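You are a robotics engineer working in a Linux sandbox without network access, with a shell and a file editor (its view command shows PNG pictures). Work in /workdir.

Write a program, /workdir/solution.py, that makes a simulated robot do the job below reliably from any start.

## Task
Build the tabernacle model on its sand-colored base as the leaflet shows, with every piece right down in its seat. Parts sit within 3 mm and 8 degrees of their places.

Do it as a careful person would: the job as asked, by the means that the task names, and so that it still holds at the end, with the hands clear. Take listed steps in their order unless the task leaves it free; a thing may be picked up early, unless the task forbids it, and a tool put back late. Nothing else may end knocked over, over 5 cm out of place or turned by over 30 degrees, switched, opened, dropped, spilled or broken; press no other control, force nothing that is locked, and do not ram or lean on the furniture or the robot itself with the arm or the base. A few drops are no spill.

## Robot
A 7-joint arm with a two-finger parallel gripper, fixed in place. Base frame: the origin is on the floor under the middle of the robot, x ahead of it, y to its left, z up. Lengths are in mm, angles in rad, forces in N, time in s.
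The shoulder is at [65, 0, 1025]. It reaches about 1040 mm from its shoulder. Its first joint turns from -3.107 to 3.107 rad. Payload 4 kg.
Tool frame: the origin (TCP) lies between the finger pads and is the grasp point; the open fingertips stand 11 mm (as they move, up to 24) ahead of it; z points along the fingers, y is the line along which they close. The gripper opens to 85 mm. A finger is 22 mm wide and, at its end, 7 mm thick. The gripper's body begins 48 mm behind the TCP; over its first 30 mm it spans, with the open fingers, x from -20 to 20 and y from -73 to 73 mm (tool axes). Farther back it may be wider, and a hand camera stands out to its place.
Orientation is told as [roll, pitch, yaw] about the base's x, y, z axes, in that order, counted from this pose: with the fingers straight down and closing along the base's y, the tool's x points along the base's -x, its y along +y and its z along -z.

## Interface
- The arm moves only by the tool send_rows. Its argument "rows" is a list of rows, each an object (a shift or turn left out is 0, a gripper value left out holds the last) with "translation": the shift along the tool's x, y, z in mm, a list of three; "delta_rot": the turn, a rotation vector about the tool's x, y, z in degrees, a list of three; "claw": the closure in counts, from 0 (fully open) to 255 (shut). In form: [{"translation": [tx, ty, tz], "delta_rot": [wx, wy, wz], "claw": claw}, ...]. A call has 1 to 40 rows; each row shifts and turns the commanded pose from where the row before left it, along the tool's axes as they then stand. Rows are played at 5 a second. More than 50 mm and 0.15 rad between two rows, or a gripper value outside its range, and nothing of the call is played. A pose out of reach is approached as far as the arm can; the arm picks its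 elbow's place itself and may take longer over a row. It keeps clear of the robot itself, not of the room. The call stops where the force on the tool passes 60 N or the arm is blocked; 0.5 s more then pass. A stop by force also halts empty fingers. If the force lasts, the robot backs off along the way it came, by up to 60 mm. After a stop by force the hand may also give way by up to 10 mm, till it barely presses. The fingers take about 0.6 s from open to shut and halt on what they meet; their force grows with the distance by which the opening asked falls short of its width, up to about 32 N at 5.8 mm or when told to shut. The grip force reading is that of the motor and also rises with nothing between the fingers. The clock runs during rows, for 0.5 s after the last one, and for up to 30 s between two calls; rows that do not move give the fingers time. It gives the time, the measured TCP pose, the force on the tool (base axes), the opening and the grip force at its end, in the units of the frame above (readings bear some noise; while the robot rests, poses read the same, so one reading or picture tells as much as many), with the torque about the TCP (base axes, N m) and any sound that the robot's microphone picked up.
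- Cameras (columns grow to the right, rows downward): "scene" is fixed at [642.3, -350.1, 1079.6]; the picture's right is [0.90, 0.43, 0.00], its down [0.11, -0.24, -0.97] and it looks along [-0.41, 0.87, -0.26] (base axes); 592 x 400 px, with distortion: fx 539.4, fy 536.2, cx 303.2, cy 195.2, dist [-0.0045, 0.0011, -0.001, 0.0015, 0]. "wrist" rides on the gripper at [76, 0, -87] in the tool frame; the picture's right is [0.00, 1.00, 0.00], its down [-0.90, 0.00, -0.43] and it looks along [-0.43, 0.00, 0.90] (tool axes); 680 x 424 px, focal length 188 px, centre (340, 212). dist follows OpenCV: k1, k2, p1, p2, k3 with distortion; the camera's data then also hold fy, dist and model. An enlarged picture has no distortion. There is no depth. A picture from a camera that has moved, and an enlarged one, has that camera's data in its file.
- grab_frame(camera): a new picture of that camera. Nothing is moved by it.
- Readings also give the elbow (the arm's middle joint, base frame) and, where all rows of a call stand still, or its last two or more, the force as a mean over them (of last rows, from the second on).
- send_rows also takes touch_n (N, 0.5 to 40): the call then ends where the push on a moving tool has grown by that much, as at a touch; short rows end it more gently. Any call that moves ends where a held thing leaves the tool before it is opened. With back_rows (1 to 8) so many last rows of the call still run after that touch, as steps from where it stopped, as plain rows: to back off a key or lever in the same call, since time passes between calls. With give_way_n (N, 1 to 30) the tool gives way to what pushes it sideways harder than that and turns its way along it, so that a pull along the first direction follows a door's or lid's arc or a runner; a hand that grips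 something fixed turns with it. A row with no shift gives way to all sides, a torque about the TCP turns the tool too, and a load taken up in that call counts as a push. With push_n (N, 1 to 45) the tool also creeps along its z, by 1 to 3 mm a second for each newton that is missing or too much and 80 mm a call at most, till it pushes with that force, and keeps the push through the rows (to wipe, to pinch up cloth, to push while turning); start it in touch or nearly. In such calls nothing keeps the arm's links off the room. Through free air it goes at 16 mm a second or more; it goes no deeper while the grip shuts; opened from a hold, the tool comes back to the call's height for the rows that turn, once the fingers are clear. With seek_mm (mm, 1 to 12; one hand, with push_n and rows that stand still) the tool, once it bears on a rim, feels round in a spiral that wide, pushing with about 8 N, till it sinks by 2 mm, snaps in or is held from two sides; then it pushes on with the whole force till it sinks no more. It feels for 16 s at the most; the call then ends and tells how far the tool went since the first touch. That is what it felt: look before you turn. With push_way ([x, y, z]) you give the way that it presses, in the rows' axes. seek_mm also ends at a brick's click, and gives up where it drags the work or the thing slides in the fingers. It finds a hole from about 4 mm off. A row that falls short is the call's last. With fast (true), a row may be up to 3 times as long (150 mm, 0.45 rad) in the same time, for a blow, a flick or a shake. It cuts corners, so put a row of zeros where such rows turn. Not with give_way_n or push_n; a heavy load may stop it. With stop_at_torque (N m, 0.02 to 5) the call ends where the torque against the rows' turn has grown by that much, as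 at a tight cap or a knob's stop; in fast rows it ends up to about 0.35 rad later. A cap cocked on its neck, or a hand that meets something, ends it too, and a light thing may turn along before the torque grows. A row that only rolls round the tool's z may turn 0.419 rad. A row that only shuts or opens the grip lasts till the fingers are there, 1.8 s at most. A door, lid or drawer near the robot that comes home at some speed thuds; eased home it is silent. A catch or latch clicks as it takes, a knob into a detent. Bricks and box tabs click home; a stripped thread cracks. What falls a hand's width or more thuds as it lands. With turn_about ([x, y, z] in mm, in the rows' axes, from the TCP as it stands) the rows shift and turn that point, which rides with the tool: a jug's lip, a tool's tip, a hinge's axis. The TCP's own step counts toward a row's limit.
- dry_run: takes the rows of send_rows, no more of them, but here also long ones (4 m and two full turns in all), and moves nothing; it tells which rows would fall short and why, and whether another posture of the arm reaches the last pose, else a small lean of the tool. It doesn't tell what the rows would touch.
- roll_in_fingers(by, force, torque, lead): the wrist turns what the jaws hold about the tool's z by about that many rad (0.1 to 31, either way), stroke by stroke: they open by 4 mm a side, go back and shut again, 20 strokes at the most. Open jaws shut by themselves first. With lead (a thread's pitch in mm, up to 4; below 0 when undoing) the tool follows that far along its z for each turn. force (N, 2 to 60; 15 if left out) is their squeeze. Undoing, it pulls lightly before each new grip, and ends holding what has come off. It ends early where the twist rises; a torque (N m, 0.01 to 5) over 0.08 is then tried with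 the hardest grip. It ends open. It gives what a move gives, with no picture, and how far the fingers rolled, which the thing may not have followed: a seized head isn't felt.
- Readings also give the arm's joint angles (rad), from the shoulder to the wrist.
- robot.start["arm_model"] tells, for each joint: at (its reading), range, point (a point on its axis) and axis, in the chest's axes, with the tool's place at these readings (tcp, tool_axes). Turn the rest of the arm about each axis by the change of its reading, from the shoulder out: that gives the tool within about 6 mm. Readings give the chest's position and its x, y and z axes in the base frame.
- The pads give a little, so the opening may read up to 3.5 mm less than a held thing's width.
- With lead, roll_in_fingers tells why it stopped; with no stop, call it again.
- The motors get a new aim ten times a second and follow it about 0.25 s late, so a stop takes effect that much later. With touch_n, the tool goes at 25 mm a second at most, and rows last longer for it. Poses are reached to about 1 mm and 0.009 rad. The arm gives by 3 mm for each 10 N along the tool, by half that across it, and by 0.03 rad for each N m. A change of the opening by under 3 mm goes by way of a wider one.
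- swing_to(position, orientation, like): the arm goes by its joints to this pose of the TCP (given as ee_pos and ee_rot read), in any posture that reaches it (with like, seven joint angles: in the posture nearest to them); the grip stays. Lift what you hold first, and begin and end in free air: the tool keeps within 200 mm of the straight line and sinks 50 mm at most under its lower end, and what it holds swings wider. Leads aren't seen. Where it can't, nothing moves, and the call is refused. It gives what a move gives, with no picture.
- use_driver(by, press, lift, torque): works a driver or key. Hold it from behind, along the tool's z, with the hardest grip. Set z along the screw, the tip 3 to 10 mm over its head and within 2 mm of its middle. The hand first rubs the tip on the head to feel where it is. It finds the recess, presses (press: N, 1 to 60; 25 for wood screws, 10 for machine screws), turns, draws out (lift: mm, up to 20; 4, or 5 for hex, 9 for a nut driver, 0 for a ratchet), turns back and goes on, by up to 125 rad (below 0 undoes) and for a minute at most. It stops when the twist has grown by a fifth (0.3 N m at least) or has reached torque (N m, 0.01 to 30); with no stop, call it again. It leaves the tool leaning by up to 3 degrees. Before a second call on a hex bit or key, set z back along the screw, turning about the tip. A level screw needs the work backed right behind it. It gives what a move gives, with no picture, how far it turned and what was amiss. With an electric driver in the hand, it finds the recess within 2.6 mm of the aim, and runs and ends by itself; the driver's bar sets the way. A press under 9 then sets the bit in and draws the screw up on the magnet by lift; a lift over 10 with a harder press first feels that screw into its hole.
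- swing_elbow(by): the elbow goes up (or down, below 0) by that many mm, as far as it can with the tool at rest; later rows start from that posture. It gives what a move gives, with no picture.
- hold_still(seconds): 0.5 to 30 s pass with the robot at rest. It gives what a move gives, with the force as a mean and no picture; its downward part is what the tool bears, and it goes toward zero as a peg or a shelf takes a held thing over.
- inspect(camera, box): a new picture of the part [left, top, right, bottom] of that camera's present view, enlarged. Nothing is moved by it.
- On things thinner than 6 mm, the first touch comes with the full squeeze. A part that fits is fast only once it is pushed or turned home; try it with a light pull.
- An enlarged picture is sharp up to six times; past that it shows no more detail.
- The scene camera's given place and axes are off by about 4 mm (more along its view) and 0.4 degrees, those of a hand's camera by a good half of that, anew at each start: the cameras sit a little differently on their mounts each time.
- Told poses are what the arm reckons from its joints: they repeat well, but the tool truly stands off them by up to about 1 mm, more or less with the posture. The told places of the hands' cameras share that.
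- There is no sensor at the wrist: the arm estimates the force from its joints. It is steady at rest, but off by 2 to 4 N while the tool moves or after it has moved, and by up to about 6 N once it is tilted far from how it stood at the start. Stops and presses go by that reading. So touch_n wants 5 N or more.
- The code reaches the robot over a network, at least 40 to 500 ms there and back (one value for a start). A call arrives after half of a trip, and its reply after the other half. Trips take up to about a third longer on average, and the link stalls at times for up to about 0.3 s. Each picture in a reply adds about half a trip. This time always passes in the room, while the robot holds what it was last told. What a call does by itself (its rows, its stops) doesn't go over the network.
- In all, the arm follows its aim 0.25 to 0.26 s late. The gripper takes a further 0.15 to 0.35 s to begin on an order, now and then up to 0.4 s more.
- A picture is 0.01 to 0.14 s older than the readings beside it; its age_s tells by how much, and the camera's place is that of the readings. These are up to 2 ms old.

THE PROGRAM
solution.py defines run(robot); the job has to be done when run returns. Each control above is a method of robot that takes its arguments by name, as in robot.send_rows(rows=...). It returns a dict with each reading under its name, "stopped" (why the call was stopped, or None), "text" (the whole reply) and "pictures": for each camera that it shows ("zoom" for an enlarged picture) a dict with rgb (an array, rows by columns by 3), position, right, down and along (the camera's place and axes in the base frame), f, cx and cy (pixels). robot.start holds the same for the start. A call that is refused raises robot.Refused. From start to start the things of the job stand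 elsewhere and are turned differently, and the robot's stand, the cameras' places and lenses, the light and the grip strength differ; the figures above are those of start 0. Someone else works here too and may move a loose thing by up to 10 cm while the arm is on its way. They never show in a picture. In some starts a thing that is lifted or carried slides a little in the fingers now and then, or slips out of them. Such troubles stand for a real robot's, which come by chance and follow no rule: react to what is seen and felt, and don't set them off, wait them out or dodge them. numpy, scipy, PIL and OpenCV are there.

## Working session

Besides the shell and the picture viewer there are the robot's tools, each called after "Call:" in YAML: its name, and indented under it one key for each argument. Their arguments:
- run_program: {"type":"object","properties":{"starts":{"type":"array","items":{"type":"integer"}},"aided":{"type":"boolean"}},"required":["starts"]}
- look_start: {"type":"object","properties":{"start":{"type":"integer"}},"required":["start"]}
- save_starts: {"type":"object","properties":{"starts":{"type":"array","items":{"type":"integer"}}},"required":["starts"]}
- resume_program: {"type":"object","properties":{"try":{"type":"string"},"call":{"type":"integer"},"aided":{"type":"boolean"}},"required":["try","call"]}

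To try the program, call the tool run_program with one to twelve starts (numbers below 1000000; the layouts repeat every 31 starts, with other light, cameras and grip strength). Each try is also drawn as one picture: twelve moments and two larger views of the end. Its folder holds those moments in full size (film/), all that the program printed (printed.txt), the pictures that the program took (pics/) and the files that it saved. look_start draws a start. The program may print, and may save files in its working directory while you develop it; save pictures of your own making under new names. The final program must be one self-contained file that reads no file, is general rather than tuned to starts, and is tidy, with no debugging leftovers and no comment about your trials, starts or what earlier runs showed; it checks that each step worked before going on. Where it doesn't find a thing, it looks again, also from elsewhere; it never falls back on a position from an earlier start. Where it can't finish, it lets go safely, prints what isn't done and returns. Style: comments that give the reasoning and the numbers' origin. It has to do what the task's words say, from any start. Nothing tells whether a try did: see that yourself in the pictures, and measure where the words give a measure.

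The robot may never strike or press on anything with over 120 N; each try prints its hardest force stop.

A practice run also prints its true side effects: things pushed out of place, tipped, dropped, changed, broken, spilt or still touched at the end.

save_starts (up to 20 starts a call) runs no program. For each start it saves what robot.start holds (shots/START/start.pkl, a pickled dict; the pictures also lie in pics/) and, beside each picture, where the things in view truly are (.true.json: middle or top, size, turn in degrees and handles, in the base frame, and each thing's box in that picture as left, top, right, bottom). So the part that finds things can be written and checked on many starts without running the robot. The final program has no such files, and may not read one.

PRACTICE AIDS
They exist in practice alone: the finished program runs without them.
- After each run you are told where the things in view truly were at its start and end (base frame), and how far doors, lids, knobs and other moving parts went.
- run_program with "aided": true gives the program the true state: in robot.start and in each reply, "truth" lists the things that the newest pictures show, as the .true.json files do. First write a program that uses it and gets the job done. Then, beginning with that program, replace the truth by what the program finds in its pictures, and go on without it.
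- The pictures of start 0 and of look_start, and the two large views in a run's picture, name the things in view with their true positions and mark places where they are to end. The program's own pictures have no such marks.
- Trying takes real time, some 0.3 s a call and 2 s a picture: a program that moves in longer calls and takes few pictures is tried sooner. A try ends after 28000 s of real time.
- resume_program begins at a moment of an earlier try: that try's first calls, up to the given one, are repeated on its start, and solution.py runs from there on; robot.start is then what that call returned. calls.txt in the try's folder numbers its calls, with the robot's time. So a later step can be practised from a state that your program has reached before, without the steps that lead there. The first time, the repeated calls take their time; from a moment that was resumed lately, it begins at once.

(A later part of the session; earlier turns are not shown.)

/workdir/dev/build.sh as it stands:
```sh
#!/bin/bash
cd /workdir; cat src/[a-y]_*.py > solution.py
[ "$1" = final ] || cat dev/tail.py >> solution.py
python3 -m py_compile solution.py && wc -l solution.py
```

```bash
cd /workdir; cat src/c_vision.py
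```

```text
# --------------------------------------------------------------------------------------------------------- seeing

# Colours are told by a = ln(red / green) and b = ln(green / blue), which shade leaves alone. Each rule gives how far
# a pixel lies inside that colour's region, once the colour cast is taken out so that the table top reads TABLE_HUE.
TABLE_HUE = np.array([-0.125, 0.04])
COLOURS = {
    'table': lambda a, b: 0.085 - np.hypot(a - TABLE_HUE[0], 0.8 * (b - TABLE_HUE[1])),
    'sand': lambda a, b: 0.11 - np.hypot(a - 0.16, 0.9 * (b - 0.28)),
    'gold': lambda a, b: np.minimum(b - a - 0.26, b - 0.42) / 2,
    'copper': lambda a, b: np.minimum(np.minimum(a - 0.26, 0.8 * a + b - 0.64), 1.5 * a + 0.22 - b) / 1.5,
    'purple': lambda a, b: np.minimum(a - 0.05, -b - 0.28) / 1.5,
    'blue': lambda a, b: np.minimum(-a - 0.08, -b - 0.36) / 1.5,
    'water': lambda a, b: np.minimum(-a - 0.27, 0.15 - abs(b + 0.25)),
}


@dataclass
class Lens:
    """What is learnt about the hand camera: how it really sits on its mount, and how it shows the table top."""
    mount: np.ndarray = field(default_factory=pose)
    cast: np.ndarray = field(default_factory=lambda: np.zeros(2))
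    brightness: float = 120.0


@dataclass
class View:
    """A picture, the pose of its camera (x right, y down, z ahead), and the things that may hide what is sought."""
    rgb: np.ndarray
    f: float
    centre: np.ndarray
    told: np.ndarray
    lens: Lens
    width: float = None     # the gripper's opening, if it is the hand camera's
    masks: dict = field(default_factory=dict)

    @classmethod
    def of(cls, picture, lens, width=None):
        axes = Rotation.from_matrix(np.column_stack([picture[k] for k in ('right', 'down', 'along')])).as_matrix()
        rgb = cv2.GaussianBlur(np.asarray(picture['rgb'], np.float32), (0, 0), 0.7)
        return cls(rgb, picture['f'], np.array([picture['cx'], picture['cy']]) - 0.5,
                   pose(picture['position'], axes), lens, width)

    @property
    def camera(self):
        return self.told @ self.lens.mount

    @property
    def tool(self):
        return self.told @ inverse(CAMERA_ON_TOOL)

    @property
    def hand(self):
        return [] if self.width is None else [(fingers(round(self.width)), self.tool)]

    def pixels(self, points):
        local = apply(inverse(self.camera), points)
        return self.centre + self.f * local[..., :2] / np.maximum(local[..., 2:], 1)

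    def scale(self, point):
        """Pixels to the mm at this point."""
        return self.f / max(apply(inverse(self.camera), point)[2], 1)

    def at_height(self, pixels, z):
        rays = (np.asarray(pixels) - self.centre) / self.f @ self.camera[:3, :2].T + self.camera[:3, 2]
        return self.camera[:3, 3] + rays * (z - self.camera[2, 3]) / np.minimum(rays[..., 2:], -1e-3)

    def shows(self, pixels, margin=0):
        return np.all((pixels >= margin) & (pixels <= np.array(self.rgb.shape[1::-1]) - 1 - margin), axis=-1)

    def patch(self, point, radius, scale):
        """The part of the picture round a point, at no more than `scale` pixels to the mm."""
        k = min(1.0, scale / self.scale(point))
        rgb = cv2.resize(self.rgb, None, fx=k, fy=k, interpolation=cv2.INTER_AREA)
        corners = (self.pixels(point + np.array(list(both(radius, radius, radius))) * 0.8) + 0.5) * k - 0.5
        size = np.array(rgb.shape[1::-1])
        low = np.clip(corners.min(axis=0), 0, size - 4).astype(int)
        high = np.clip(corners.max(axis=0), low + 4, size).astype(int)
        return View(rgb[low[1]:high[1], low[0]:high[0]], self.f * k, (self.centre + 0.5) * k - 0.5 - low,
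                    self.told, self.lens, self.width)

    def hues(self):
        log = np.log(cv2.GaussianBlur(self.rgb, (0, 0), 0.6) + 5)
        return log[..., 0] - log[..., 1], log[..., 1] - log[..., 2]

    def colour(self, name):
        """For each pixel, from 0 to 1, whether it has this colour."""
        inside = COLOURS[name](*[hue - np.float32(cast) for hue, cast in zip(self.hues, self.lens.cast)])
        return np.clip(0.5 + inside / 0.06, 0, 1) * (self.rgb.max(axis=2) > 22)

    def likely(self, name):
        """As colour, but anything in deep shade, where hues fail, may have it too unless it is the table."""
        shade = np.clip((0.7 - self.rgb.max(axis=2) / self.lens.brightness) / 0.15, 0, 1) * (1 - self.colour('table'))
        return np.maximum(self.colour(name), 0.6 * shade)

    def near(self, name):
        if name not in self.masks:
            self.masks[name] = grown(self.likely(name), 3)
        return self.masks[name]

    def tones(self):
        """Brightness and two hues, weighted so that a step of like size is equally telling in each."""
        r, g, b = cv2.split(np.log(self.rgb + 25))
        return cv2.merge([(r + g + b) / 3, 1.5 * (r - g), g - b])

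    def draw(self, things, plain=False):
        """The mask of these (shape, pose) pairs; with plain, of the parts that show their main colour."""
        mask = np.zeros(self.rgb.shape[:2], np.uint8)
        to_camera = inverse(self.camera)
        for shape, T in things:
            C = to_camera @ T
            upside_seen = inverse(C)[2, 3] > shape.high[2]
            for solid in sorted(shape.solids, key=lambda s: s.plain != upside_seen):
                local = apply(C, solid.corners)
                if local[:, 2].max() > 5:
                    uv = self.centre + self.f * local[:, :2] / np.maximum(local[:, 2:], 5)
                    hull = cv2.convexHull(np.clip(uv * 8, -1e5, 1e5).astype(np.int32))
                    cv2.fillConvexPoly(mask, hull, int(solid.plain or not plain), cv2.LINE_8, 3)
        return mask

    def edges(self, shape, T, others=()):
        """Points and directions of the shape's edges that this picture should show, and which are creases."""
        eye = self.camera[:3, 3]
        index = shape.edges_seen_from(apply(inverse(T), eye))
        points = apply(T, shape.points[index])
        keep = self.shows(self.pixels(points), 3)
        for other, place in [*self.hand, *others]:
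            back = inverse(place)
            keep[keep] = ~other.hides(apply(back, points[keep]), apply(back, eye))
        return shape.points[index[keep]], shape.tangents[index[keep]], shape.dark[index[keep]]


def sample(image, pixels):
    pixels = np.asarray(pixels, np.float32)
    return cv2.remap(image, pixels[..., 0], pixels[..., 1], cv2.INTER_LINEAR, borderMode=cv2.BORDER_REPLICATE)


def grown(mask, pixels):
    return cv2.dilate(mask, cv2.getStructuringElement(cv2.MORPH_ELLIPSE, (2 * pixels + 1,) * 2))


def across(view, points, tangents):
    """The pixels of edge points; the direction in the picture that is to the edge's left, seen from above; and how
    much each point counts, which is little on an edge that runs along the line of sight."""
    uv = view.pixels(points)
    along = unit(view.pixels(points + 0.2 * tangents) - uv)
    return uv, along[..., ::-1] * (1, -1), norm(np.cross(unit(points - view.camera[:3, 3]), tangents), axis=-1)


def edge_strength(view, colour, pixels, normals, dark):
    """From 0 to 1, how clearly the picture has an edge of a thing of this colour across these normals.

    Where `dark`, the edge is a crease: the base's shaded side, or a groove in a wall.
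    """
    step = sample(view.tones, pixels + normals) - sample(view.tones, pixels - normals)
    if colour == 'sand':        # always warmer on the left; at the rims brightness says nothing, as they may glare
        size = np.maximum(np.where(dark, step[..., 0], step[..., 1] + step[..., 2]), 0)
        return size / (size + 0.12)
    size = norm(step, axis=-1)
    if dark.any():
        left, middle, right = (sample(view.tones, pixels + side * normals)[..., 0] for side in (-2.5, 0, 2.5))
        size = np.where(dark, 2 * np.maximum((left + right) / 2 - 0.3 * abs(left - right) - middle, 0), size)
    return size / (size + 0.15) * (0.15 + 0.85 * sample(view.near(colour), pixels))


@dataclass
class Fit:
    pose: np.ndarray
    support: float = 0.0    # the share of the expected edge points that the picture bears out
    count: int = 0          # how many were expected


def refine(view, shape, T, slack, others=(), frame=None, reaches=(2, 1.3, 0.9, 0.7), expected=None):
    """Moves a shape until its edges lie on the picture's.

    slack is how far it may be off the expected pose (one sigma): three shifts in mm and three turns in degrees, along
    the axes of `frame` (by default those of the room, through the shape's origin). Edges are sought within each of
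    the reaches (mm) in turn.
    """
    expected = T if expected is None else expected
    frame = pose(expected[:3, 3]) if frame is None else frame
    stiffness = np.diag(1 / np.maximum(np.r_[slack[:3], rad(slack[3:])], 1e-5) ** 2)
    scale = view.scale(apply(T, shape.middle))
    fit = Fit(T)
    for turn, reach in enumerate(reaches):
        if turn % 2 == 0:
            own_points, own_tangents, dark = view.edges(shape, fit.pose, others)
        if len(own_points) < 12:
            return Fit(T)
        points = apply(fit.pose, own_points)
        uv, normals, counts = across(view, points, own_tangents @ fit.pose[:3, :3].T)
        sweep = max(reach * scale, 2)
        steps = np.arange(-np.ceil(sweep) - 1, np.ceil(sweep) + 1.1, 0.5)
        strength = edge_strength(view, shape.colour, uv[:, None] + steps[:, None] * normals[:, None],
                                 normals[:, None], dark[:, None])
        before, here, after = strength[:, :-2], strength[:, 1:-1], strength[:, 2:]
        peaks = here * ((here >= before) & (here > after))
        best = np.arange(len(uv)), (peaks * np.exp(-0.5 * (steps[1:-1] / sweep) ** 2)).argmax(axis=1)
        curve = np.minimum(before[best] - 2 * here[best] + after[best], -1e-6)
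        offset = steps[1:-1][best[1]] + np.clip(0.25 * (before[best] - after[best]) / curve, -0.3, 0.3)
        found, trust = uv + offset[:, None] * normals, np.clip((peaks[best] - 0.2) / 0.3, 0, 1)
        for _ in range(4):
            points = apply(fit.pose, own_points)
            local = apply(inverse(view.camera), points)
            miss = ((found - view.pixels(points)) * normals).sum(axis=1) * local[:, 2] / view.f
            pull = np.c_[normals, -(normals * local[:, :2]).sum(axis=1) / local[:, 2]] @ view.camera[:3, :3].T
            pull = pull @ frame[:3, :3]
            rates = np.c_[pull, np.cross(apply(inverse(frame), points), pull)]
            # Neighbouring points err together, so each counts as if good to 0.5 mm only.
            weight = counts * trust / (1 + (miss / (0.35 * sweep / scale)) ** 2) / 0.5 ** 2
            moved = inverse(frame) @ fit.pose @ inverse(expected) @ frame
            so_far = np.r_[moved[:3, 3], cv2.Rodrigues(moved[:3, :3])[0].ravel()]
            step = np.linalg.solve(rates.T * weight @ rates + stiffness, rates.T * weight @ miss - stiffness @ so_far)
            fit.pose = frame @ pose(step[:3], step[3:]) @ inverse(frame) @ fit.pose
        fit.support = float(np.average(trust * np.exp(-0.5 * (miss / max(0.4, 0.8 / scale)) ** 2), weights=counts))
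        fit.count = len(uv)
    return fit


def slide_search(view, shape, seeds, reach, others=(), detail=1.3):
    """Slides each seed pose level, by up to `reach`, to where its outline best covers the shape's colour.

    The score is an intersection over union within 4 mm of the outline; parts of another colour (bread, water, the
    altars' tops) count where the picture shows neither the main colour nor the table. Gives (score, pose), best first.
    """
    middle = apply(seeds[0], shape.middle)
    patch = view.patch(middle, 1.15 * shape.radius + 1.3 * reach + 8, detail)
    scale = patch.scale(middle)
    pad = round(reach * scale)
    seen = 1 - grown(patch.draw([*patch.hand, *others]), 1)
    main = patch.colour(shape.colour)
    masks = 1, main, patch.likely(shape.colour), (1 - main) * (1 - patch.colour('table'))
    seen, main, likely, other = (np.pad(np.float32(seen * mask), pad) for mask in masks)
    results = []
    for T in seeds:
        whole, plain = patch.draw([(shape, T)]), patch.draw([(shape, T)], plain=True)
        if whole.sum() < 12:
            continue
        near = grown(whole, max(2, round(4 * scale)))
        u, v, w, h = cv2.boundingRect(near)
        right, trim, stray, area = (
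            cv2.matchTemplate(a[v:v + h + 2 * pad, u:u + w + 2 * pad], np.float32(b[v:v + h, u:u + w]), cv2.TM_CCORR)
            for a, b in ((likely, plain), (other, whole - plain), (main, near - whole), (seen, whole)))
        _, score, _, at = cv2.minMaxLoc((right + trim) / np.maximum(area + stray, 0.5 * whole.sum()))
        middle = apply(T, shape.middle)
        by = patch.at_height(patch.pixels(middle) + np.array(at) - pad, middle[2]) - middle if pad else np.zeros(3)
        results.append((score, shifted(T, by)))
    return sorted(results, key=lambda r: -r[0])


def overlap(view, shape, T, others=()):
    return max((score for score, _ in slide_search(view, shape, [T], 0, others, detail=3)), default=0.0)


def edge_search(view, shape, poses, others=()):
    """Scores poses that lie near the first by the edges under them, coarsely. Gives the scores."""
    middle = apply(poses[0], shape.middle)
    patch = view.patch(middle, shape.radius + 40, 1.5)
    points, tangents, dark = patch.edges(shape, poses[0], others)
    if len(points) < 12:
        return np.zeros(len(poses))
    pick = np.linspace(0, len(points) - 1, min(len(points), 240)).astype(int)
    poses = np.array(poses)
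    turned = poses[:, :3, :3].transpose(0, 2, 1)
    uv, normals, counts = across(patch, points[pick] @ turned + poses[:, None, :3, 3], tangents[pick] @ turned)
    return np.average(edge_strength(patch, shape.colour, uv, normals, dark[pick]) * patch.shows(uv), 1, counts)


def nudges(T, frame, *axes):
    """T moved by every combination of (axis, values): axes 0 to 2 shift in mm, 3 to 5 turn in degrees. T comes first."""
    poses = [T]
    for values in itertools.product(*[values for _, values in axes]):
        move = np.zeros(6)
        move[[axis for axis, _ in axes]] = values
        poses.append(frame @ pose(move[:3], rad(move[3:])) @ inverse(frame) @ T)
    return poses


def spot_base(view, table_z):
    """Seeks the base anywhere in a wide picture, in a map of the table's plane. Gives (score, pose) pairs."""
    cell, half = 3.0, 380
    origin = np.r_[view.at_height(view.centre, table_z)[:2].clip(-600, 600) - half * cell, table_z + BASE_HEIGHT]
    ground = origin + cell * np.dstack([*np.meshgrid(*[np.arange(2 * half)] * 2), np.zeros((2 * half,) * 2)])
    uv = view.pixels(ground)
    seen = view.shows(uv) * sample(1 - grown(view.draw(view.hand), 3).astype(np.float32), uv)
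    sand, table = (np.float32(sample(np.float32(view.colour(c)), uv) * seen) for c in ('sand', 'table'))
    if sand.sum() < 300:
        return []
    results = []
    for yaw in rad(np.arange(0, 180, 4)):
        local = cell * np.dstack(np.meshgrid(*[np.arange(-66, 67)] * 2)) @ pose(turn=Z * yaw)[:2, :2]
        out = (abs(local) - (165, 62.5)).max(axis=2)
        inside, around = (np.float32(m / m.sum()) for m in (out < 0, (out > 3) & (out < 20)))
        score = cv2.matchTemplate(sand - table, inside, cv2.TM_CCORR) + \
            cv2.matchTemplate(table - sand, around, cv2.TM_CCORR)
        _, top, _, at = cv2.minMaxLoc(score)
        results.append((top, pose(origin + cell * np.array([at[0] + 66, at[1] + 66, 0]), Z * yaw)))
    return sorted(results, key=lambda r: -r[0])


def fit_base(view, T, reach, slack, riders=(), others=()):
    """Fits the base's rims and outline, from a pose that may be `reach` mm off.

    riders are the pieces on it, as (shape, pose in its frame); they and the others hide parts of it.
    """
    def hiding(place):
        return [*others, *[(shape, place @ P) for shape, P in riders]]

    if reach:
        shifts = np.arange(-reach, reach + 1, 1.5)
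        poses = nudges(T, T, (0, shifts), (1, shifts), (5, np.arange(-2, 3) * reach / 12))
        T = poses[edge_search(view, BASE, poses, hiding(T)).argmax()]
    return refine(view, BASE, T, slack, hiding(T), reaches=(3, 2.2, 1.5, 1, 0.7, 0.6))


def calibrate(sightings, lens):
    """Finds how the camera sits on its mount from views of the base, which has to come out at one level place in all.

    sightings are (view, pose of the base as fitted in it). Gives the base's pose and the worst disagreement in mm.
    """
    marks = np.array(list(both(120, 50, 0)))[::2]
    seen = [(view.told, apply(inverse(view.camera) @ T, marks)) for view, T in sightings]
    first = sightings[0][1]

    def unpack(x):
        return pose(x[:3], x[3:6]), pose(first[:3, 3] + x[6:9], Z * (heading(first) + x[9]))

    def misses(x):
        mount, base = unpack(x)
        return np.array([apply(told @ mount, local) - apply(base, marks) for told, local in seen])

    # The arm's poses are good to about 0.5 mm; the mount is stated as good to about 2.5 mm and 0.25 degrees.
    x = least_squares(lambda x: np.r_[misses(x).ravel() / (0.5 * np.sqrt(len(marks))), x[:3] / 2.5, x[3:6] / rad(0.25)],
                      np.zeros(10), x_scale=[1, 1, 1, .005, .005, .005, 1, 1, 1, .005]).x
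    lens.mount, base = unpack(x)
    return base, norm(misses(x).mean(axis=1), axis=1).max()


def learn_cast(view, lens):
    """Takes the colour cast from the table top, the only large blue-green thing."""
    a, b = view.hues
    table = (a < -0.03) & (a > -0.25) & (abs(b - TABLE_HUE[1]) < 0.12) & (view.rgb[..., 1] > 60)
    if table.sum() > 3000:
        lens.cast = np.array([np.median(a[table]), np.median(b[table])]) - TABLE_HUE
        lens.brightness = np.median(view.rgb[..., 1][table])


def find_spots(view, cue, height, others=()):
    """Places, taken to be at this height, of things on the table that the known things don't account for.

    The cue is a colour, or 'island' for anything of a piece's size that has bare table all round it.
    """
    scale = view.f / (view.camera[2, 3] - height)
    table = np.float32(view.colour('table'))
    unknown = 1 - grown(view.draw([*view.hand, *others]), max(1, round(3 * scale)))
    if cue == 'island':
        _, _, stats, middles = cv2.connectedComponentsWithStats(np.uint8(table < 0.5))
        pixels = middles[(stats[:, 4] > 150 * scale ** 2) & (stats[:, 4] < 7000 * scale ** 2)]
    else:
        dense = cv2.GaussianBlur(np.float32(view.colour(cue) * unknown), (0, 0), 7 * scale)
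        pixels = np.argwhere((dense == grown(dense, round(14 * scale))) & (dense > 0.07))[:, ::-1]
    beside_table = cv2.GaussianBlur(table, (0, 0), 35 * scale) > 0.08      # unlike the leaflet's pictures, or the floor
    return [view.at_height(uv, height) for uv in pixels if (unknown * beside_table)[round(uv[1]), round(uv[0])]]


def rating(view, shape, fit, others):
    """From 0 to 1, how well a fit's edges and outline together agree with the picture."""
    weight = 0.5 if shape.pitch else 1      # a wall's end faces mirror the room and seldom look golden
    return fit.support ** (1.5 - weight) * overlap(view, shape, fit.pose, others) ** weight


STANDING_SLACK = (2, 2, 0.3, 0.3, 0.3, 6)


def match(view, shape, seeds, reach, others=(), slack=STANDING_SLACK):
    """The best fit of a shape near the seed poses: its rating and its pose."""
    best = 0.0, seeds[0]
    starts = [T for score, T in slide_search(view, shape, seeds, reach, others)[:3] if score > 0.4]
    if shape.pitch and starts:      # an outline seen edge on tells little about the place along the length
        along = apply(inverse(starts[0]), seeds[0][:3, 3])[0]
        starts = [starts[0] @ pose(X * (along + x)) for x in np.arange(-reach, reach + 1, shape.pitch / 3)]
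    for T in starts:
        fit = refine(view, shape, T, slack, others, reaches=(3, 2, 1.3, 0.9, 0.7, 0.7))
        doubt = 0.004 * norm((fit.pose - seeds[0])[:2, 3]) if shape.pitch else 0
        best = max(best, (rating(view, shape, fit, others) - doubt, fit.pose), key=lambda r: r[0])
    return best


def upright_poses(kind, place):
    return [pose(place, Z * rad(yaw)) for yaw in (np.arange(0, 360 / kind.turns, 10) if kind.turns else [0])]


def simplest_fit(view, shape, expected, frame, accounts, others):
    """The best of several accounts of where a piece is. One camera tells distance poorly, so each has to earn its freedom.

    An account is (handicap, slack as for refine, nudges to search, how many of the best of those to refine).
    """
    best, top = None, -1
    for handicap, slack, axes, tries in accounts:
        if top > 0.92 - handicap:       # no picture rates higher
            break
        poses = nudges(expected, frame, *axes)
        ends = np.array([apply(T, shape.corners[[0, -1]]).ravel() for T in poses])
        starts = [0]
        for i in np.argsort(-edge_search(view, shape, poses, others))[:60]:
            if len(starts) < tries and norm(ends[starts] - ends[i], axis=1).min() > 3:
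                starts.append(i)
        for i in starts:
            fit = refine(view, shape, poses[i], slack, others, frame, (1.5, 1.2, 0.9, 0.7, 0.6, 0.6), expected)
            score = fit.support * np.sqrt(overlap(view, shape, fit.pose, others)) - handicap
            if score > top:
                best, top = fit, score
    return best


def fit_held(view, shape, grip, others=()):
    """Where a piece sits in the fingers, starting from `grip`, its pose in the tool's frame. Gives a Fit in that frame.

    It sits as it did; or its weight has slid it down; or a knock has shifted it along the pads and turned it too.
    """
    pads = view.tool @ pose(Z * (fingertips(view.width) - 8))
    slides = (2, np.arange(-21, 7, 1.5))
    knocks = [slides, (0, np.arange(-4.5, 5, 1.5)), (4, np.arange(-15, 16, 2.5))]
    fit = simplest_fit(view, shape, view.tool @ grip, pose(pads[:3, 3], Z * heading(pads @ DOWN)),
                       [(0, (0.12, 0.3, 0.25, 0.2, 0.15, 0.3), [], 1), (0.02, (0.12, 0.3, 3, 0.2, 0.15, 0.3), [slides], 3),
                        (0.1, (0.6, 0.4, 2.5, 0.3, 2, 0.3), knocks, 6)], others)
    return Fit(inverse(view.tool) @ fit.pose, fit.support, fit.count)


def fit_seated(view, shape, goal, others=()):
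    """Where a piece is that should be at its goal: right down; or down but leaning; or caught higher up and askew."""
    leans = [(3, (-6, -3, 0, 3, 6)), (4, (-6, -3, 0, 3, 6))]
    askew = [(2, np.arange(2, 15, 2)), (3, np.arange(-15, 16, 5)), (4, np.arange(-15, 16, 5))]
    return simplest_fit(view, shape, goal, goal,
                        [(0, (0.3, 0.3, 0.15, 0.5, 0.5, 1), [], 1), (0.04, (0.2, 0.2, 0.15, 3, 3, 1), leans, 3),
                         (0.12, (0.6, 0.6, 4, 5, 5, 2), askew, 6)], others)


def map_clutter(view, known, centre, table_z):
    """Points on whatever else stands on the table. Its height isn't seen; the broader, the taller it is taken to be."""
    cell = 8.0
    ground = (*centre[:2], table_z) + cell * np.dstack([*np.meshgrid(*[np.arange(-70, 71)] * 2), np.zeros((141, 141))])
    uv = view.pixels(ground)
    bare = (sample(np.float32(view.colour('table')), uv) > 0.3) & view.shows(uv)
    explained = sample(np.float32(grown(view.draw([*view.hand, *known]), 5)), uv) > 0
    top = np.zeros(bare.shape, np.uint8)
    solid = cv2.morphologyEx(np.uint8(bare), cv2.MORPH_OPEN, np.ones((4, 4), np.uint8))
    if solid.any():
        cv2.fillConvexPoly(top, cv2.convexHull(cv2.findNonZero(solid)), 1)
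    taken = cv2.morphologyEx(top * (view.shows(uv) & ~bare & ~explained), cv2.MORPH_OPEN, np.ones((2, 2), np.uint8))
    height = 45 + 1.5 * cell * cv2.distanceTransform(taken, cv2.DIST_L2, 3)
    return np.concatenate([(ground + share * height[..., None] * Z)[taken > 0] for share in (0.4, 0.7, 1)])
```

```bash
cd /workdir; cat src/d_arm.py src/e_plan.py dev/tail.py; cat dev/lg.sh dev/endstate.py dev/ins.py dev/load.py dev/sub.py
```

```text
# -------------------------------------------------------------------------------------------------------- the arm

# From the arm's model: the shoulder's place, the two links, and the way from the wrist's centre to the TCP.
SHOULDER = np.array([60.0, 0, 1025])
UPPER_ARM, FOREARM, WRIST_BACK = 420.8, 314.3, 309.5
REACH = 727             # of the wrist's centre; 8 mm short of a straight elbow
TOUCH = 7               # N; the force reading is off by up to 4 N in motion


class Trouble(Exception):
    """A step didn't work; looking again may put it right."""


def pointing(yaw, tilt=0.0):
    """The tool pointing down. A tilt above zero turns it about the closing line so that the camera rises."""
    return pose(turn=Z * yaw) @ pose(turn=Y * tilt) @ DOWN


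def azimuth(point):
    return np.arctan2(point[1] - SHOULDER[1], point[0] - SHOULDER[0])


def within_reach(T, pivot):
    """The tool pose, leant about a point of the tool just as far as it takes for the arm to reach it."""
    point = apply(T, pivot)
    to_wrist, to_shoulder = apply(T, -WRIST_BACK * Z) - point, SHOULDER - point
    a, b = norm(to_wrist), norm(to_shoulder)
    excess = np.arccos(np.clip(to_wrist @ to_shoulder / (a * b), -1, 1)) - \
        np.arccos(np.clip((a * a + b * b - REACH ** 2) / (2 * a * b), -1, 1))
    return turned_about(point, unit(np.cross(to_wrist, to_shoulder)) * excess) @ T if excess > 0 else T


def wrist_joints(T):
    """The wrist's bend and the last joint's angle at this tool pose, with the elbow up."""
    wrist = apply(T, -WRIST_BACK * Z) - SHOULDER
    side = unit(np.cross(Z, wrist))
    corner = np.arccos(np.clip((FOREARM ** 2 + wrist @ wrist - UPPER_ARM ** 2) / (2 * FOREARM * norm(wrist)), -1, 1))
    forearm = apply(pose(turn=side * corner), unit(wrist))
    hinge = np.cross(forearm, T[:3, 2])
    hinge = hinge if hinge @ side >= 0 else -hinge
    return np.arccos(np.clip(forearm @ T[:3, 2], -1, 1)), np.arctan2(hinge @ T[:3, 0], -hinge @ T[:3, 1])


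def split(T):
    """A tool pose's lean from the vertical, as a rotation vector, and the yaw that is left."""
    axis = np.cross(-Z, T[:3, 2])
    lean = unit(axis) * np.arctan2(norm(axis), -T[2, 2])
    return lean, heading(pose(turn=-lean) @ T @ DOWN)


def path(A, B, pivot, step):
    """Tool poses from A to B. The pivot goes round the shoulder, and the last joint never through its stop."""
    a, b = apply(A, pivot) - SHOULDER, apply(B, pivot) - SHOULDER
    (lean_a, yaw_a), (lean_b, yaw_b) = split(A), split(B)
    start, swing = np.arctan2(a[1], a[0]), wrapped(np.arctan2(b[1], b[0]) - np.arctan2(a[1], a[0]))
    joint_turn = wrist_joints(B)[1] - wrist_joints(A)[1]
    turn = swing + joint_turn + wrapped(yaw_b - yaw_a - swing - joint_turn)
    if norm(b - a) < 100 and abs(wrapped(turn)) < 0.3:
        turn = wrapped(turn)
    lever = norm(pivot) * norm(lean_b - lean_a)
    count = int(np.ceil(max((norm(b - a) + lever) / step, np.hypot(turn, norm(lean_b - lean_a)) / 0.125, 1e-6)))
    poses = []
    for s in np.arange(1, count + 1) / count:
        radius, angle = (1 - s) * norm(a[:2]) + s * norm(b[:2]), start + s * swing
        point = SHOULDER + (radius * np.cos(angle), radius * np.sin(angle), (1 - s) * a[2] + s * b[2])
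        T = pose(point, (1 - s) * lean_a + s * lean_b) @ pointing(yaw_a + s * turn) @ pose(-pivot)
        poses.append(within_reach(T, pivot))
    return poses


def rows_between(A, B):
    """Rows from one pose to the next: one, or more where it would pass a row's limits of 50 mm and 0.15 rad."""
    turn, shift = turn_between(A, B), apply(inverse(A), B[:3, 3])
    count = int(max(norm(shift) / 49, norm(turn) / 0.145)) + 1
    return [{'translation': (shift @ pose(turn=turn * i / count)[:3, :3] / count).tolist(),
             'delta_rot': np.degrees(turn / count).tolist()} for i in range(count)]


def claw(width):
    return int(round(np.clip(255 * (1 - width / 85), 0, 255)))


class Arm:
    def __init__(self, robot):
        self.robot, self.lens = robot, Lens()
        self.reading = robot.start
        self.pivot = 20 * Z     # the point of the tool that moves straight: the fingertips, or the held piece's foot

    @property
    def tool(self):
        return pose(self.reading['ee_pos'], Rotation.from_euler('xyz', self.reading['ee_rot']).as_matrix()) @ DOWN

    @property
    def width(self):
        return self.reading['gripper_width']

    def call(self, control, **arguments):
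        try:
            reply = getattr(self.robot, control)(**arguments)
        except self.robot.Refused as refusal:
            raise Trouble(f'{control} was refused: {refusal}') from refusal
        self.reading = {**self.reading, **reply}

    def send(self, rows, **options):
        """Plays the rows; tells whether they ran to their end."""
        for first in range(0, len(rows), 40):
            self.call('send_rows', rows=rows[first:first + 40], **options)
            if self.reading['stopped']:
                return False
        return True

    def reach(self, *targets, step=40, opening=None, settle=3, **options):
        """Goes through the poses, from where the tool is measured to be; tells whether it came to the last."""
        rows, last = [], self.tool
        for target in targets:
            for T in path(last, target, self.pivot, step):
                rows += rows_between(last, T)
                last = T
            rows.append({})     # a pause, so that the corner isn't cut
        rows += [{} for _ in range(settle - 1)]
        if opening is not None:
            rows[0]['claw'] = claw(opening)
        return self.send(rows, **options) and norm(self.tool[:3, 3] - last[:3, 3]) < 8

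    def move(self, *targets, **options):
        if not self.reach(*targets, **options):
            raise Trouble(f"the arm didn't arrive ({self.reading['stopped'] or 'it fell short'})")

    def swing(self, target):
        """Goes by the joints, which finds a way round the robot's own body where rows don't."""
        target = within_reach(target, self.pivot)
        turn = Rotation.from_matrix((target @ DOWN)[:3, :3]).as_euler('xyz')
        self.call('swing_to', position=target[:3, 3].tolist(), orientation=turn.tolist())

    def feel_down(self):
        """Presses straight down while feeling round, as far as a seat's chamfer reaches."""
        self.send([{}] * 6, push_n=10, seek_mm=2.5, push_way=(-self.tool[2, :3]).tolist())

    def set_opening(self, width):
        self.send([{'claw': claw(width)}, {}, {}])

    def look(self, points=None, zoom=1.0):
        """A picture of the hand camera, enlarged up to `zoom` times as long as it still shows all the points."""
        size = np.array(self.robot.start['pictures']['wrist']['rgb'].shape[1::-1])
        middle = size / 2
        if points is not None:
            wide = self.robot.start['pictures']['wrist']
            local = apply(inverse(self.tool @ CAMERA_ON_TOOL @ self.lens.mount), np.reshape(points, (-1, 3)))
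            uv = np.clip((wide['cx'], wide['cy']) + wide['f'] * local[:, :2] / np.maximum(local[:, 2:], 1), 0, size)
            zoom = max(1, min(zoom, *(size / (np.ptp(uv, axis=0) + 14))))
            middle = np.clip((uv.min(axis=0) + uv.max(axis=0)) / 2, size / zoom / 2, size - size / zoom / 2)
        box = np.round([*(middle - size / zoom / 2), *(middle + size / zoom / 2)]).astype(int)
        self.call('inspect', camera='wrist', box=box.tolist())
        return View.of(self.reading['pictures']['zoom'], self.lens, self.width)


def viewpoint(point, distance, around=180, tilt=0):
    """The tool pose that shows a point in the clear middle of the picture, 6 degrees off the tool's axis.

    With around = 180 degrees the camera is on the side away from the robot, and the last joint in mid range.
    """
    turn = pointing(azimuth(point) - rad(around), rad(tilt))
    sight = np.array([-np.sin(rad(6)), 0, np.cos(rad(6))])
    return pose(point) @ turn @ pose(-CAMERA_ON_TOOL[:3, 3] - distance * sight)


# ----------------------------------------------------------------------------------------------- choosing a grip

FOOT_POINT = 5 * Z      # of a piece: halfway down its seat, where it pivots if it is leant
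LEAN_LIMIT = 6.0        # degrees; 0.6 mm of play a side over a seat's 10 mm depth allows 6.8
PLAY_TO_TAKE, PLAY_TO_LEAVE = 6.0, 3.5      # between each pad and the piece, before the grip and after it


@dataclass
class Surroundings:
    things: list            # (shape, pose) of all that is known
    table_z: float
    clutter: np.ndarray     # points on what else stands about; their heights are guessed

    def room(self, movers):
        lowest = min(apply(T, shape.corners)[:, 2].min() for shape, T in movers)
        return min(gap(movers, self.things), lowest - self.table_z)

    def crowding(self, movers):
        """A mild cost for coming near the clutter."""
        return sum(ROOM_ENOUGH - shape.distance(apply(inverse(T), self.clutter)) for shape, T in movers) / 10


def hand_at(T, opening):
    return [(fingers(round(opening)), T), (WRIST, T)]


@dataclass
class Grip:
    width: float
    piece: np.ndarray       # the piece's pose in the tool's frame
    cost: float

    @property
    def pivot(self):
        return apply(self.piece, FOOT_POINT)

    @property
    def centre(self):
        """The point of the piece that lies between the pads."""
        return apply(inverse(self.piece), Z * (fingertips(self.width) - 8))

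    def tool_for(self, T):
        return T @ inverse(self.piece)


def grips_of(kind):
    """All the ways to hold a piece. Straight from above is best; a tilt gains reach, or room beside a neighbour."""
    for rank, (width, turn, height) in enumerate(kind.grips):
        for slide, tilt in itertools.product(kind.slides, (0, 10, -10, 20, -20, 30, -30, 38, 45)):
            # The pads turn about a point 8 mm behind their ends; their rounded corners stay above `height`.
            centre = height + 5 + 3 * np.cos(rad(tilt)) + 6 * abs(np.sin(rad(tilt)))
            tool = pose(turn=Z * rad(turn)) @ pose((slide, 0, centre)) @ pointing(0, rad(tilt)) @ \
                pose(Z * (8 - fingertips(width)))
            yield Grip(width, inverse(tool), 0.6 * rank + 0.06 * abs(slide) + (0.06 if tilt > 0 else -0.12) * tilt)


def likenesses(kind, T):
    """The poses in which the piece looks just as it does at T."""
    count = kind.turns or 16
    return [T @ pose(turn=Z * 2 * np.pi * i / count) for i in range(count)]


def opening_for(grip, T, play):
    """The opening that leaves this play at both pads, also where the hand has to lean and the piece stands upright."""
    tool = grip.tool_for(T)
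    tips = Z * fingertips(grip.width)
    aside = apply(inverse(tool) @ within_reach(tool, grip.pivot), tips)[1]
    return grip.width + 2 * (play + abs(aside))


def stance_cost(kind, grip, T, play, around, bound):
    """What speaks against the hand standing at a piece that is at T; infinite if it can't, or if over the bound."""
    upright = grip.tool_for(T)
    tool = within_reach(upright, grip.pivot)
    lean = np.degrees(norm(turn_between(upright, tool)))
    bend, last_joint = wrist_joints(tool)
    # The last joint stops at 3.05 and the wrist at 2.04; the elbow's swivel, which the arm picks, takes some of that.
    if lean > LEAN_LIMIT or abs(last_joint) > 2.65 or bend > 1.95:
        return np.inf
    cost = lean + 4 * max(0.0, lean - 3) + 0.15 * abs(last_joint) + 8 * max(0.0, 0.5 - bend) * (1 + tool[2, 2] > 0.01)
    if cost >= bound:
        return np.inf
    opening = opening_for(grip, T, play)
    room = ROOM_ENOUGH
    for rise in (0, 15, 35):
        room = min(room, around.room(hand_at(shifted(tool, rise * Z), opening)))
        if room < 0.5:
            return np.inf
    sights = apply(T, kind.shape.points[::12])
    eye = apply(tool, CAMERA_ON_TOOL[:3, 3])
    hidden = np.any([shape.hides(apply(inverse(P), sights + 15 * Z), apply(inverse(P), eye))
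                     for shape, P in around.things], axis=0)
    tightness = 0.08 * max(0.0, 9 - room) ** 2 + 6 * max(0.0, 2 - room)
    return cost + tightness + 5 * hidden.mean() + around.crowding(hand_at(tool, opening))


def best_stance(kind, grip, T, play, around, bound=np.inf):
    """The least cost among the piece's likenesses at T, and that likeness."""
    best = bound, None
    for like in likenesses(kind, T):
        cost = stance_cost(kind, grip, like, play, around, best[0])
        if cost < best[0]:
            best = cost, like
    return best


@dataclass
class Plan:
    grip: Grip
    start: np.ndarray       # the piece's pose where it is taken
    goal: np.ndarray
    cost: float


def plan_transfer(kind, start, goal, around):
    """The best grip that suits both ends, or None."""
    best = None
    for grip in sorted(grips_of(kind), key=lambda g: g.cost):
        bound = (best.cost if best else np.inf) - grip.cost
        if bound <= 0:
            break
        taking, at_start = best_stance(kind, grip, start, PLAY_TO_TAKE, around, bound)
        if at_start is not None:
            leaving, at_goal = best_stance(kind, grip, goal, PLAY_TO_LEAVE, around, bound - taking)
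            if at_goal is not None:
                best = Plan(grip, at_start, at_goal, grip.cost + taking + leaving)
    return best


# ---- development harness (not part of the final program)
import time as _time, pickle as _pickle, traceback as _tb, builtins as _bi, os as _os
np.set_printoptions(suppress=True, precision=2, linewidth=200)
_LOG = open('log.txt', 'w'); _CALLS = []; _T0 = _time.time(); _B = [None]
def _log(*a):
    _bi.print('[%d]' % len(_CALLS), *a, file=_LOG, flush=True)
def print(*a):
    _bi.print(('[%d] ' % len(_CALLS) + ' '.join(map(str, a)))[:100]); _log('PRINT', *a)
def _six(T): return np.r_[T[:3, 3], np.degrees(cv2.Rodrigues(T[:3, :3].copy())[0].ravel())]
class _Rec:
    def __init__(s, r): s._r = r; s.start = r.start; s.Refused = r.Refused
    def __getattr__(s, name):
        f = getattr(s._r, name)
        def g(**kw):
            t = _time.time()
            try: out = f(**kw)
            except s.Refused as e:
                _log('REFUSED', name, e); raise
            rec = {k: v for k, v in out.items() if k != 'pictures'}
            rec['pictures'] = {c: {k: v for k, v in p.items() if k != 'rgb'} for c, p in (out.get('pictures') or {}).items()}
            _CALLS.append((name, kw, rec)); _pickle.dump(_CALLS[-1], _CF); _CF.flush()
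            if name != 'inspect':
                _log('   ', name, len(kw.get('rows', [])), {k: v for k, v in kw.items() if k != 'rows'}, out.get('ee_pos'), 'F', out.get('force'), 'w', out.get('gripper_width'), 'q7', out.get('joint angles', [0])[-1], out.get('stopped') or '', *[l for l in out.get('text', '').split('\n') if 'sound' in l.lower() or 'hear' in l.lower()])
            _truth(out)
            return out
        return g
_TR = {}
def _truth(out):
    tr = out.get('truth')
    if not tr: return
    if isinstance(tr, dict): tr = tr.get('things', tr)
    for t in tr:
        c = np.array(t['centre']); old = _TR.setdefault(t['name'], [])
        if not any(norm(c - o[0]) < 2.5 and abs(t['tilt'] - o[1]) < 3 for o in old):
            _log('  TRUE', t['name'], c, t['yaw'], 'tilt', t['tilt']); old.append((c, t['tilt']))
def _name(shape):
    for k in {s.kind for s in leaflet_order_0}:
        if shape in (k.shape, k.seated, k.laid_out): return k.name
    return 'base' if shape is BASE else '?'
leaflet_order_0 = leaflet_order()
_CF = open('calls.seq', 'wb'); _OF = open('over.seq', 'wb')
def _over(view, shape, T, tag, others=()):
    if not _SAVE: return
    p = view.patch(apply(T, shape.middle), shape.radius + 10, 9); k = min(3., 400 / max(p.rgb.shape[:2]))
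    im = cv2.resize(p.rgb.clip(0, 255).astype(np.uint8), None, fx=k, fy=k, interpolation=cv2.INTER_CUBIC)
    for u in (p.pixels(apply(T, p.edges(shape, T, others)[0])) + .5) * k - .5: cv2.circle(im, (int(round(u[0])), int(round(u[1]))), 0, (255, 0, 0), -1)
    t = '%d %s' % (len(_CALLS), tag); cv2.putText(im, t, (3, 14), 0, .45, (0, 0, 0), 3); cv2.putText(im, t, (3, 14), 0, .45, (255, 255, 255), 1)
    _pickle.dump((len(_CALLS), tag, cv2.imencode('.jpg', im[..., ::-1])[1]), _OF); _OF.flush()
_SAVE = True
def _wrap(name, after, owner=None):
    f = getattr(owner, name) if owner else globals()[name]
    def g(*a, **k):
        t = _time.process_time(); out = f(*a, **k); after(out, _time.process_time() - t, *a, **k); return out
    setattr(owner, name, g) if owner else globals().__setitem__(name, g)
def _a_match(o, t, view, shape, seeds, reach, others=(), *a, **k):
    if o[0] > .3:
        _log('  match', _name(shape), '%.2f' % o[0], _six(o[1]), 'moved', (o[1] - seeds[0])[:2, 3], 't%.1f' % t); _over(view, shape, o[1], 'match %s %.2f' % (_name(shape), o[0]), others)
_wrap('match', _a_match)
def _a_held(o, t, view, shape, grip, others=(), *a, **k):
    d = o.pose @ inverse(grip)
    _log('  held', _name(shape), '%.2f' % o.support, o.count, 'dfoot', apply(o.pose, FOOT_POINT) - apply(grip, FOOT_POINT), 'drot', _six(d)[3:], 't%.1f' % t); _over(view, shape, view.tool @ o.pose, 'held %s %.2f' % (_name(shape), o.support), others)
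_wrap('fit_held', _a_held)
_wrap('fit_base', lambda o, t, view, T, *a, **k: _log('  base', '%.2f' % o.support, o.count, _six(inverse(T) @ o.pose), 't%.1f' % t))
_wrap('calibrate', lambda o, t, s, lens: _log('CAL', _six(lens.mount), _six(o[0]), o[1], lens.cast, lens.brightness))
_wrap('misfit', lambda o, t, T, goal: _log('  misfit', np.array(o), (inverse(goal) @ T)[:3, 3]))
def _a_plan(o, t, kind, *a, **k):
    if o is None: return _log('PLAN', kind.name, None, 't%.1f' % t)
    g = o.grip; tl = inverse(g.piece); le = [np.degrees(norm(turn_between(g.tool_for(T), within_reach(g.tool_for(T), g.pivot)))) for T in (o.start, o.goal)]
    _log('PLAN', kind.name, 'cost %.1f w%g tilt %.0f slide %.0f lean %.1f/%.1f t%.1f rt%.0f' % (o.cost, g.width, np.degrees(np.arccos(np.clip(-tl[2, 2], -1, 1))), apply(tl, Z * (fingertips(g.width) - 8))[0], *le, t, _time.time() - _T0), o.start[:3, 3])
_wrap('plan_transfer', _a_plan)
def _a_seen(o, t, b, seat, view):
    _log('CHECK', seat.kind.name, o[1], '%.2f' % o[0].support, o[0].count, 't%.1f' % t); _over(view, seat.kind.seated, b.base @ o[0].pose, 'check %s %s %.2f' % (seat.kind.name, o[1], o[0].support), b.pieces(but=seat))
_wrap('see_seated', _a_seen, Builder)
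_wrap('add', lambda o, t, b, p: _log('FOUND', p.kind.name, p.pose[:3, 3], np.degrees(heading(p.pose)).round(1)), Builder)
_wrap('__init__', lambda o, t, b, r: _B.__setitem__(0, b), Builder)
_run = run
def run(robot):
    try:
        _run(_Rec(robot))
    except BaseException:
        _log(_tb.format_exc()); _bi.print(_tb.format_exc()[-400:])
    finally:
        _bi.print('seated', len(_B[0].seated), 'calls', len(_CALLS), 'real %.0f cpu %.0f' % (_time.time() - _T0, _time.process_time()))
#!/bin/bash
# lg.sh run from to
awk -v a=$2 -v b=$3 '{n=substr($1,2)+0; if (n>=a && n<=b) print}' /workdir/runs/$1*/log.txt | sed 's/send_rows/sr/; s/the force on the tool changed.*/touch/; s/  */ /g; s/\[ /[/g; s/ \]/]/g; s/ t[0-9]\.[0-9]$//' | grep -v "${4:-XXXX}" | cut -c1-150
from load import *
S=leaflet_order()
def endstate(r):
    last={}
    T=[c[2]['truth'] for c in r.calls if c[2].get('truth')]
    b=[t for tr in T for t in tr if t['name']=='tabernacle base'][-1]
    B=pose(np.array(b['centre'])+9*Z,Z*rad(b['yaw'])); out=[]
    for s in S:
        nm=s.kind.name.replace('ark cover','winged ark cover'); c=apply(B@s.pose,Z*round(s.kind.shape.high[2]+.3)/2)
        seen=[t for tr in T for t in tr if t['name']==nm and norm(np.array(t['centre'])-c)<14]
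        if seen: out.append('%s %s t%d'%(nm.split()[-1],(B[:3,:3].T@(np.array(seen[-1]['centre'])-c)).round(0).astype(int),seen[-1]['tilt']))
    return re.sub(r' +',' ','; '.join(out))
if __name__=='__main__':
  for n in sys.argv[1:]: print(n,endstate(Run(n)))
import sys,re,glob
for d in sorted(glob.glob('/workdir/runs/'+sys.argv[1]+'*')):
    L=open(d+'/log.txt',errors='ignore').read().split('\n'); out=[]; cur=None; pend=None
    for l in L:
        m=re.search(r'PLAN (.*?) cost.*tilt (\d+).*lean ([\d.]+)/([\d.]+)',l)
        if m: cur=[m.group(1).split()[-1] if 'altar' not in l else m.group(1)[:6],'t%s l%s'%(m.group(2),m.group(4)) if m.group(2)!='0' or m.group(4)!='0.0' else '']; out.append(cur)
        if "'touch_n': 12" in l: pend='T' if 'stopped' in l else ''; F=re.search(r'F \[(.*?)\]',l).group(1).split(', ')[2]
        m=re.search(r'misfit \[(.*?)\] \[(.*?)\]',l)
        if m and pend is not None:
            a=[float(x) for x in m.group(2).split()]; t=float(m.group(1).split()[2]); cur.append('%s(%.1f %.1f %.1f)'%(pend,*a)+('' if pend else 'F'+F)); pend=None
        elif m: last=m
        if 'CHECK' in l: cur.append('ok' if 'True' in l else 'BAD['+' '.join(last.group(1).split())+']')
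    print(d.split('/')[-1],' | '.join(' '.join(x for x in c if x) for c in out if len(c)>2)); print()
import glob,pickle,time,sys,json
src=''.join(open(f).read() for f in sorted(glob.glob('/workdir/src/[a-y]_*.py')))
open('/tmp/sol.py','w').write(src); sys.path.insert(0,'/tmp')
import sol
from sol import *
np.set_printoptions(suppress=True,precision=2,linewidth=170)
def overlay(view,things,others=(),k=1,col=(255,0,0),im=None):
    if im is None: im=cv2.resize(view.rgb.clip(0,255).astype(np.uint8),None,fx=k,fy=k,interpolation=cv2.INTER_CUBIC)
    for sh,T in things:
        p=view.edges(sh,T,others)[0]
        for u in view.pixels(apply(T,p)): 
            u=(u+.5)*k-.5; cv2.circle(im,(int(round(u[0])),int(round(u[1]))),0 if k<2 else 1,col,-1)
    return im
def mont(ims,nc=3,f='/tmp/m.png'):
    h=max(i.shape[0] for i in ims); w=max(i.shape[1] for i in ims)
    W=np.zeros((h*((len(ims)+nc-1)//nc),w*nc,3),np.uint8)
    for j,i in enumerate(ims): W[j//nc*h:j//nc*h+i.shape[0],j%nc*w:j%nc*w+i.shape[1]]=i
    cv2.imwrite(f,W[...,::-1])
def label(im,t):
    im=np.ascontiguousarray(im); cv2.putText(im,t,(3,14),0,.45,(0,0,0),3); cv2.putText(im,t,(3,14),0,.45,(255,255,255),1); return im
def six(T): return np.r_[T[:3,3],np.degrees(cv2.Rodrigues(T[:3,:3].copy())[0].ravel())]
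import re
def seq(f):
    f=open(f,'rb'); out=[]
    while True:
        try: out.append(pickle.load(f))
        except Exception: return out
class Run:
    def __init__(s,name):
        s.dir=glob.glob('/workdir/runs/'+name)[0]
        s.calls=seq(s.dir+'/calls.seq') if glob.glob(s.dir+'/calls.seq') else pickle.load(open(s.dir+'/calls.pkl','rb'))[1]
        files=sorted(glob.glob(s.dir+'/pics/*_zoom.png'),key=lambda f:int(f.split('/')[-1].split('_')[0]))
        idx=[i+1 for i,c in enumerate(s.calls) if c[0]=='inspect']
        s.file=dict(zip(idx,files)); s.log=open(s.dir+'/log.txt').read()
        v=[float(x) for x in re.findall(r'-?\d+\.?\d*(?:e-?\d+)?',re.search(r'CAL (.*)',s.log).group(1))]
        s.lens=Lens(pose(v[:3],rad(v[3:6])),np.array(v[13:15])); s.base=pose(v[6:9],rad(v[9:12]))
        if len(v)>15: s.lens.brightness=v[15]
        else: learn_cast(s.view(min(s.file)),s.lens)
    def view(s,n):
        r=s.calls[n-1][2]; p=dict(r['pictures']['zoom']); p['rgb']=cv2.imread(s.file[n])[...,::-1]
        w=[c[2]['gripper_width'] for c in s.calls[:n] if 'gripper_width' in c[2]][-1]
        return View.of(p,s.lens,w)
    def truth(s,n,name):
        for k in range(n,0,-1):
            t=s.calls[k-1][2].get('truth')
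            if t: return [x for x in t if x['name']==name]
def true_pose(t,shape):
    return pose(np.array(t['centre'])-Z*shape.high[2]/2,Z*rad(t['yaw']))
def sub(p,*pairs):
    p='/workdir/'+p; s=open(p).read()
    for a,b in pairs:
        assert s.count(a)==1,(p,s.count(a),a); s=s.replace(a,b)
    open(p,'w').write(s)
def between(p,a,b,new):
    p='/workdir/'+p; s=open(p).read(); i=s.index(a); j=s.index(b,i) if b else len(s)
    open(p,'w').write(s[:i]+new+s[j:])
```

```bash
cd /workdir; dev/build.sh; df -h /workdir | tail -1; du -sh runs
```

```text
1674 solution.py
/dev/vda        252G  2.6G   79G   4% /
1.2G	runs
```

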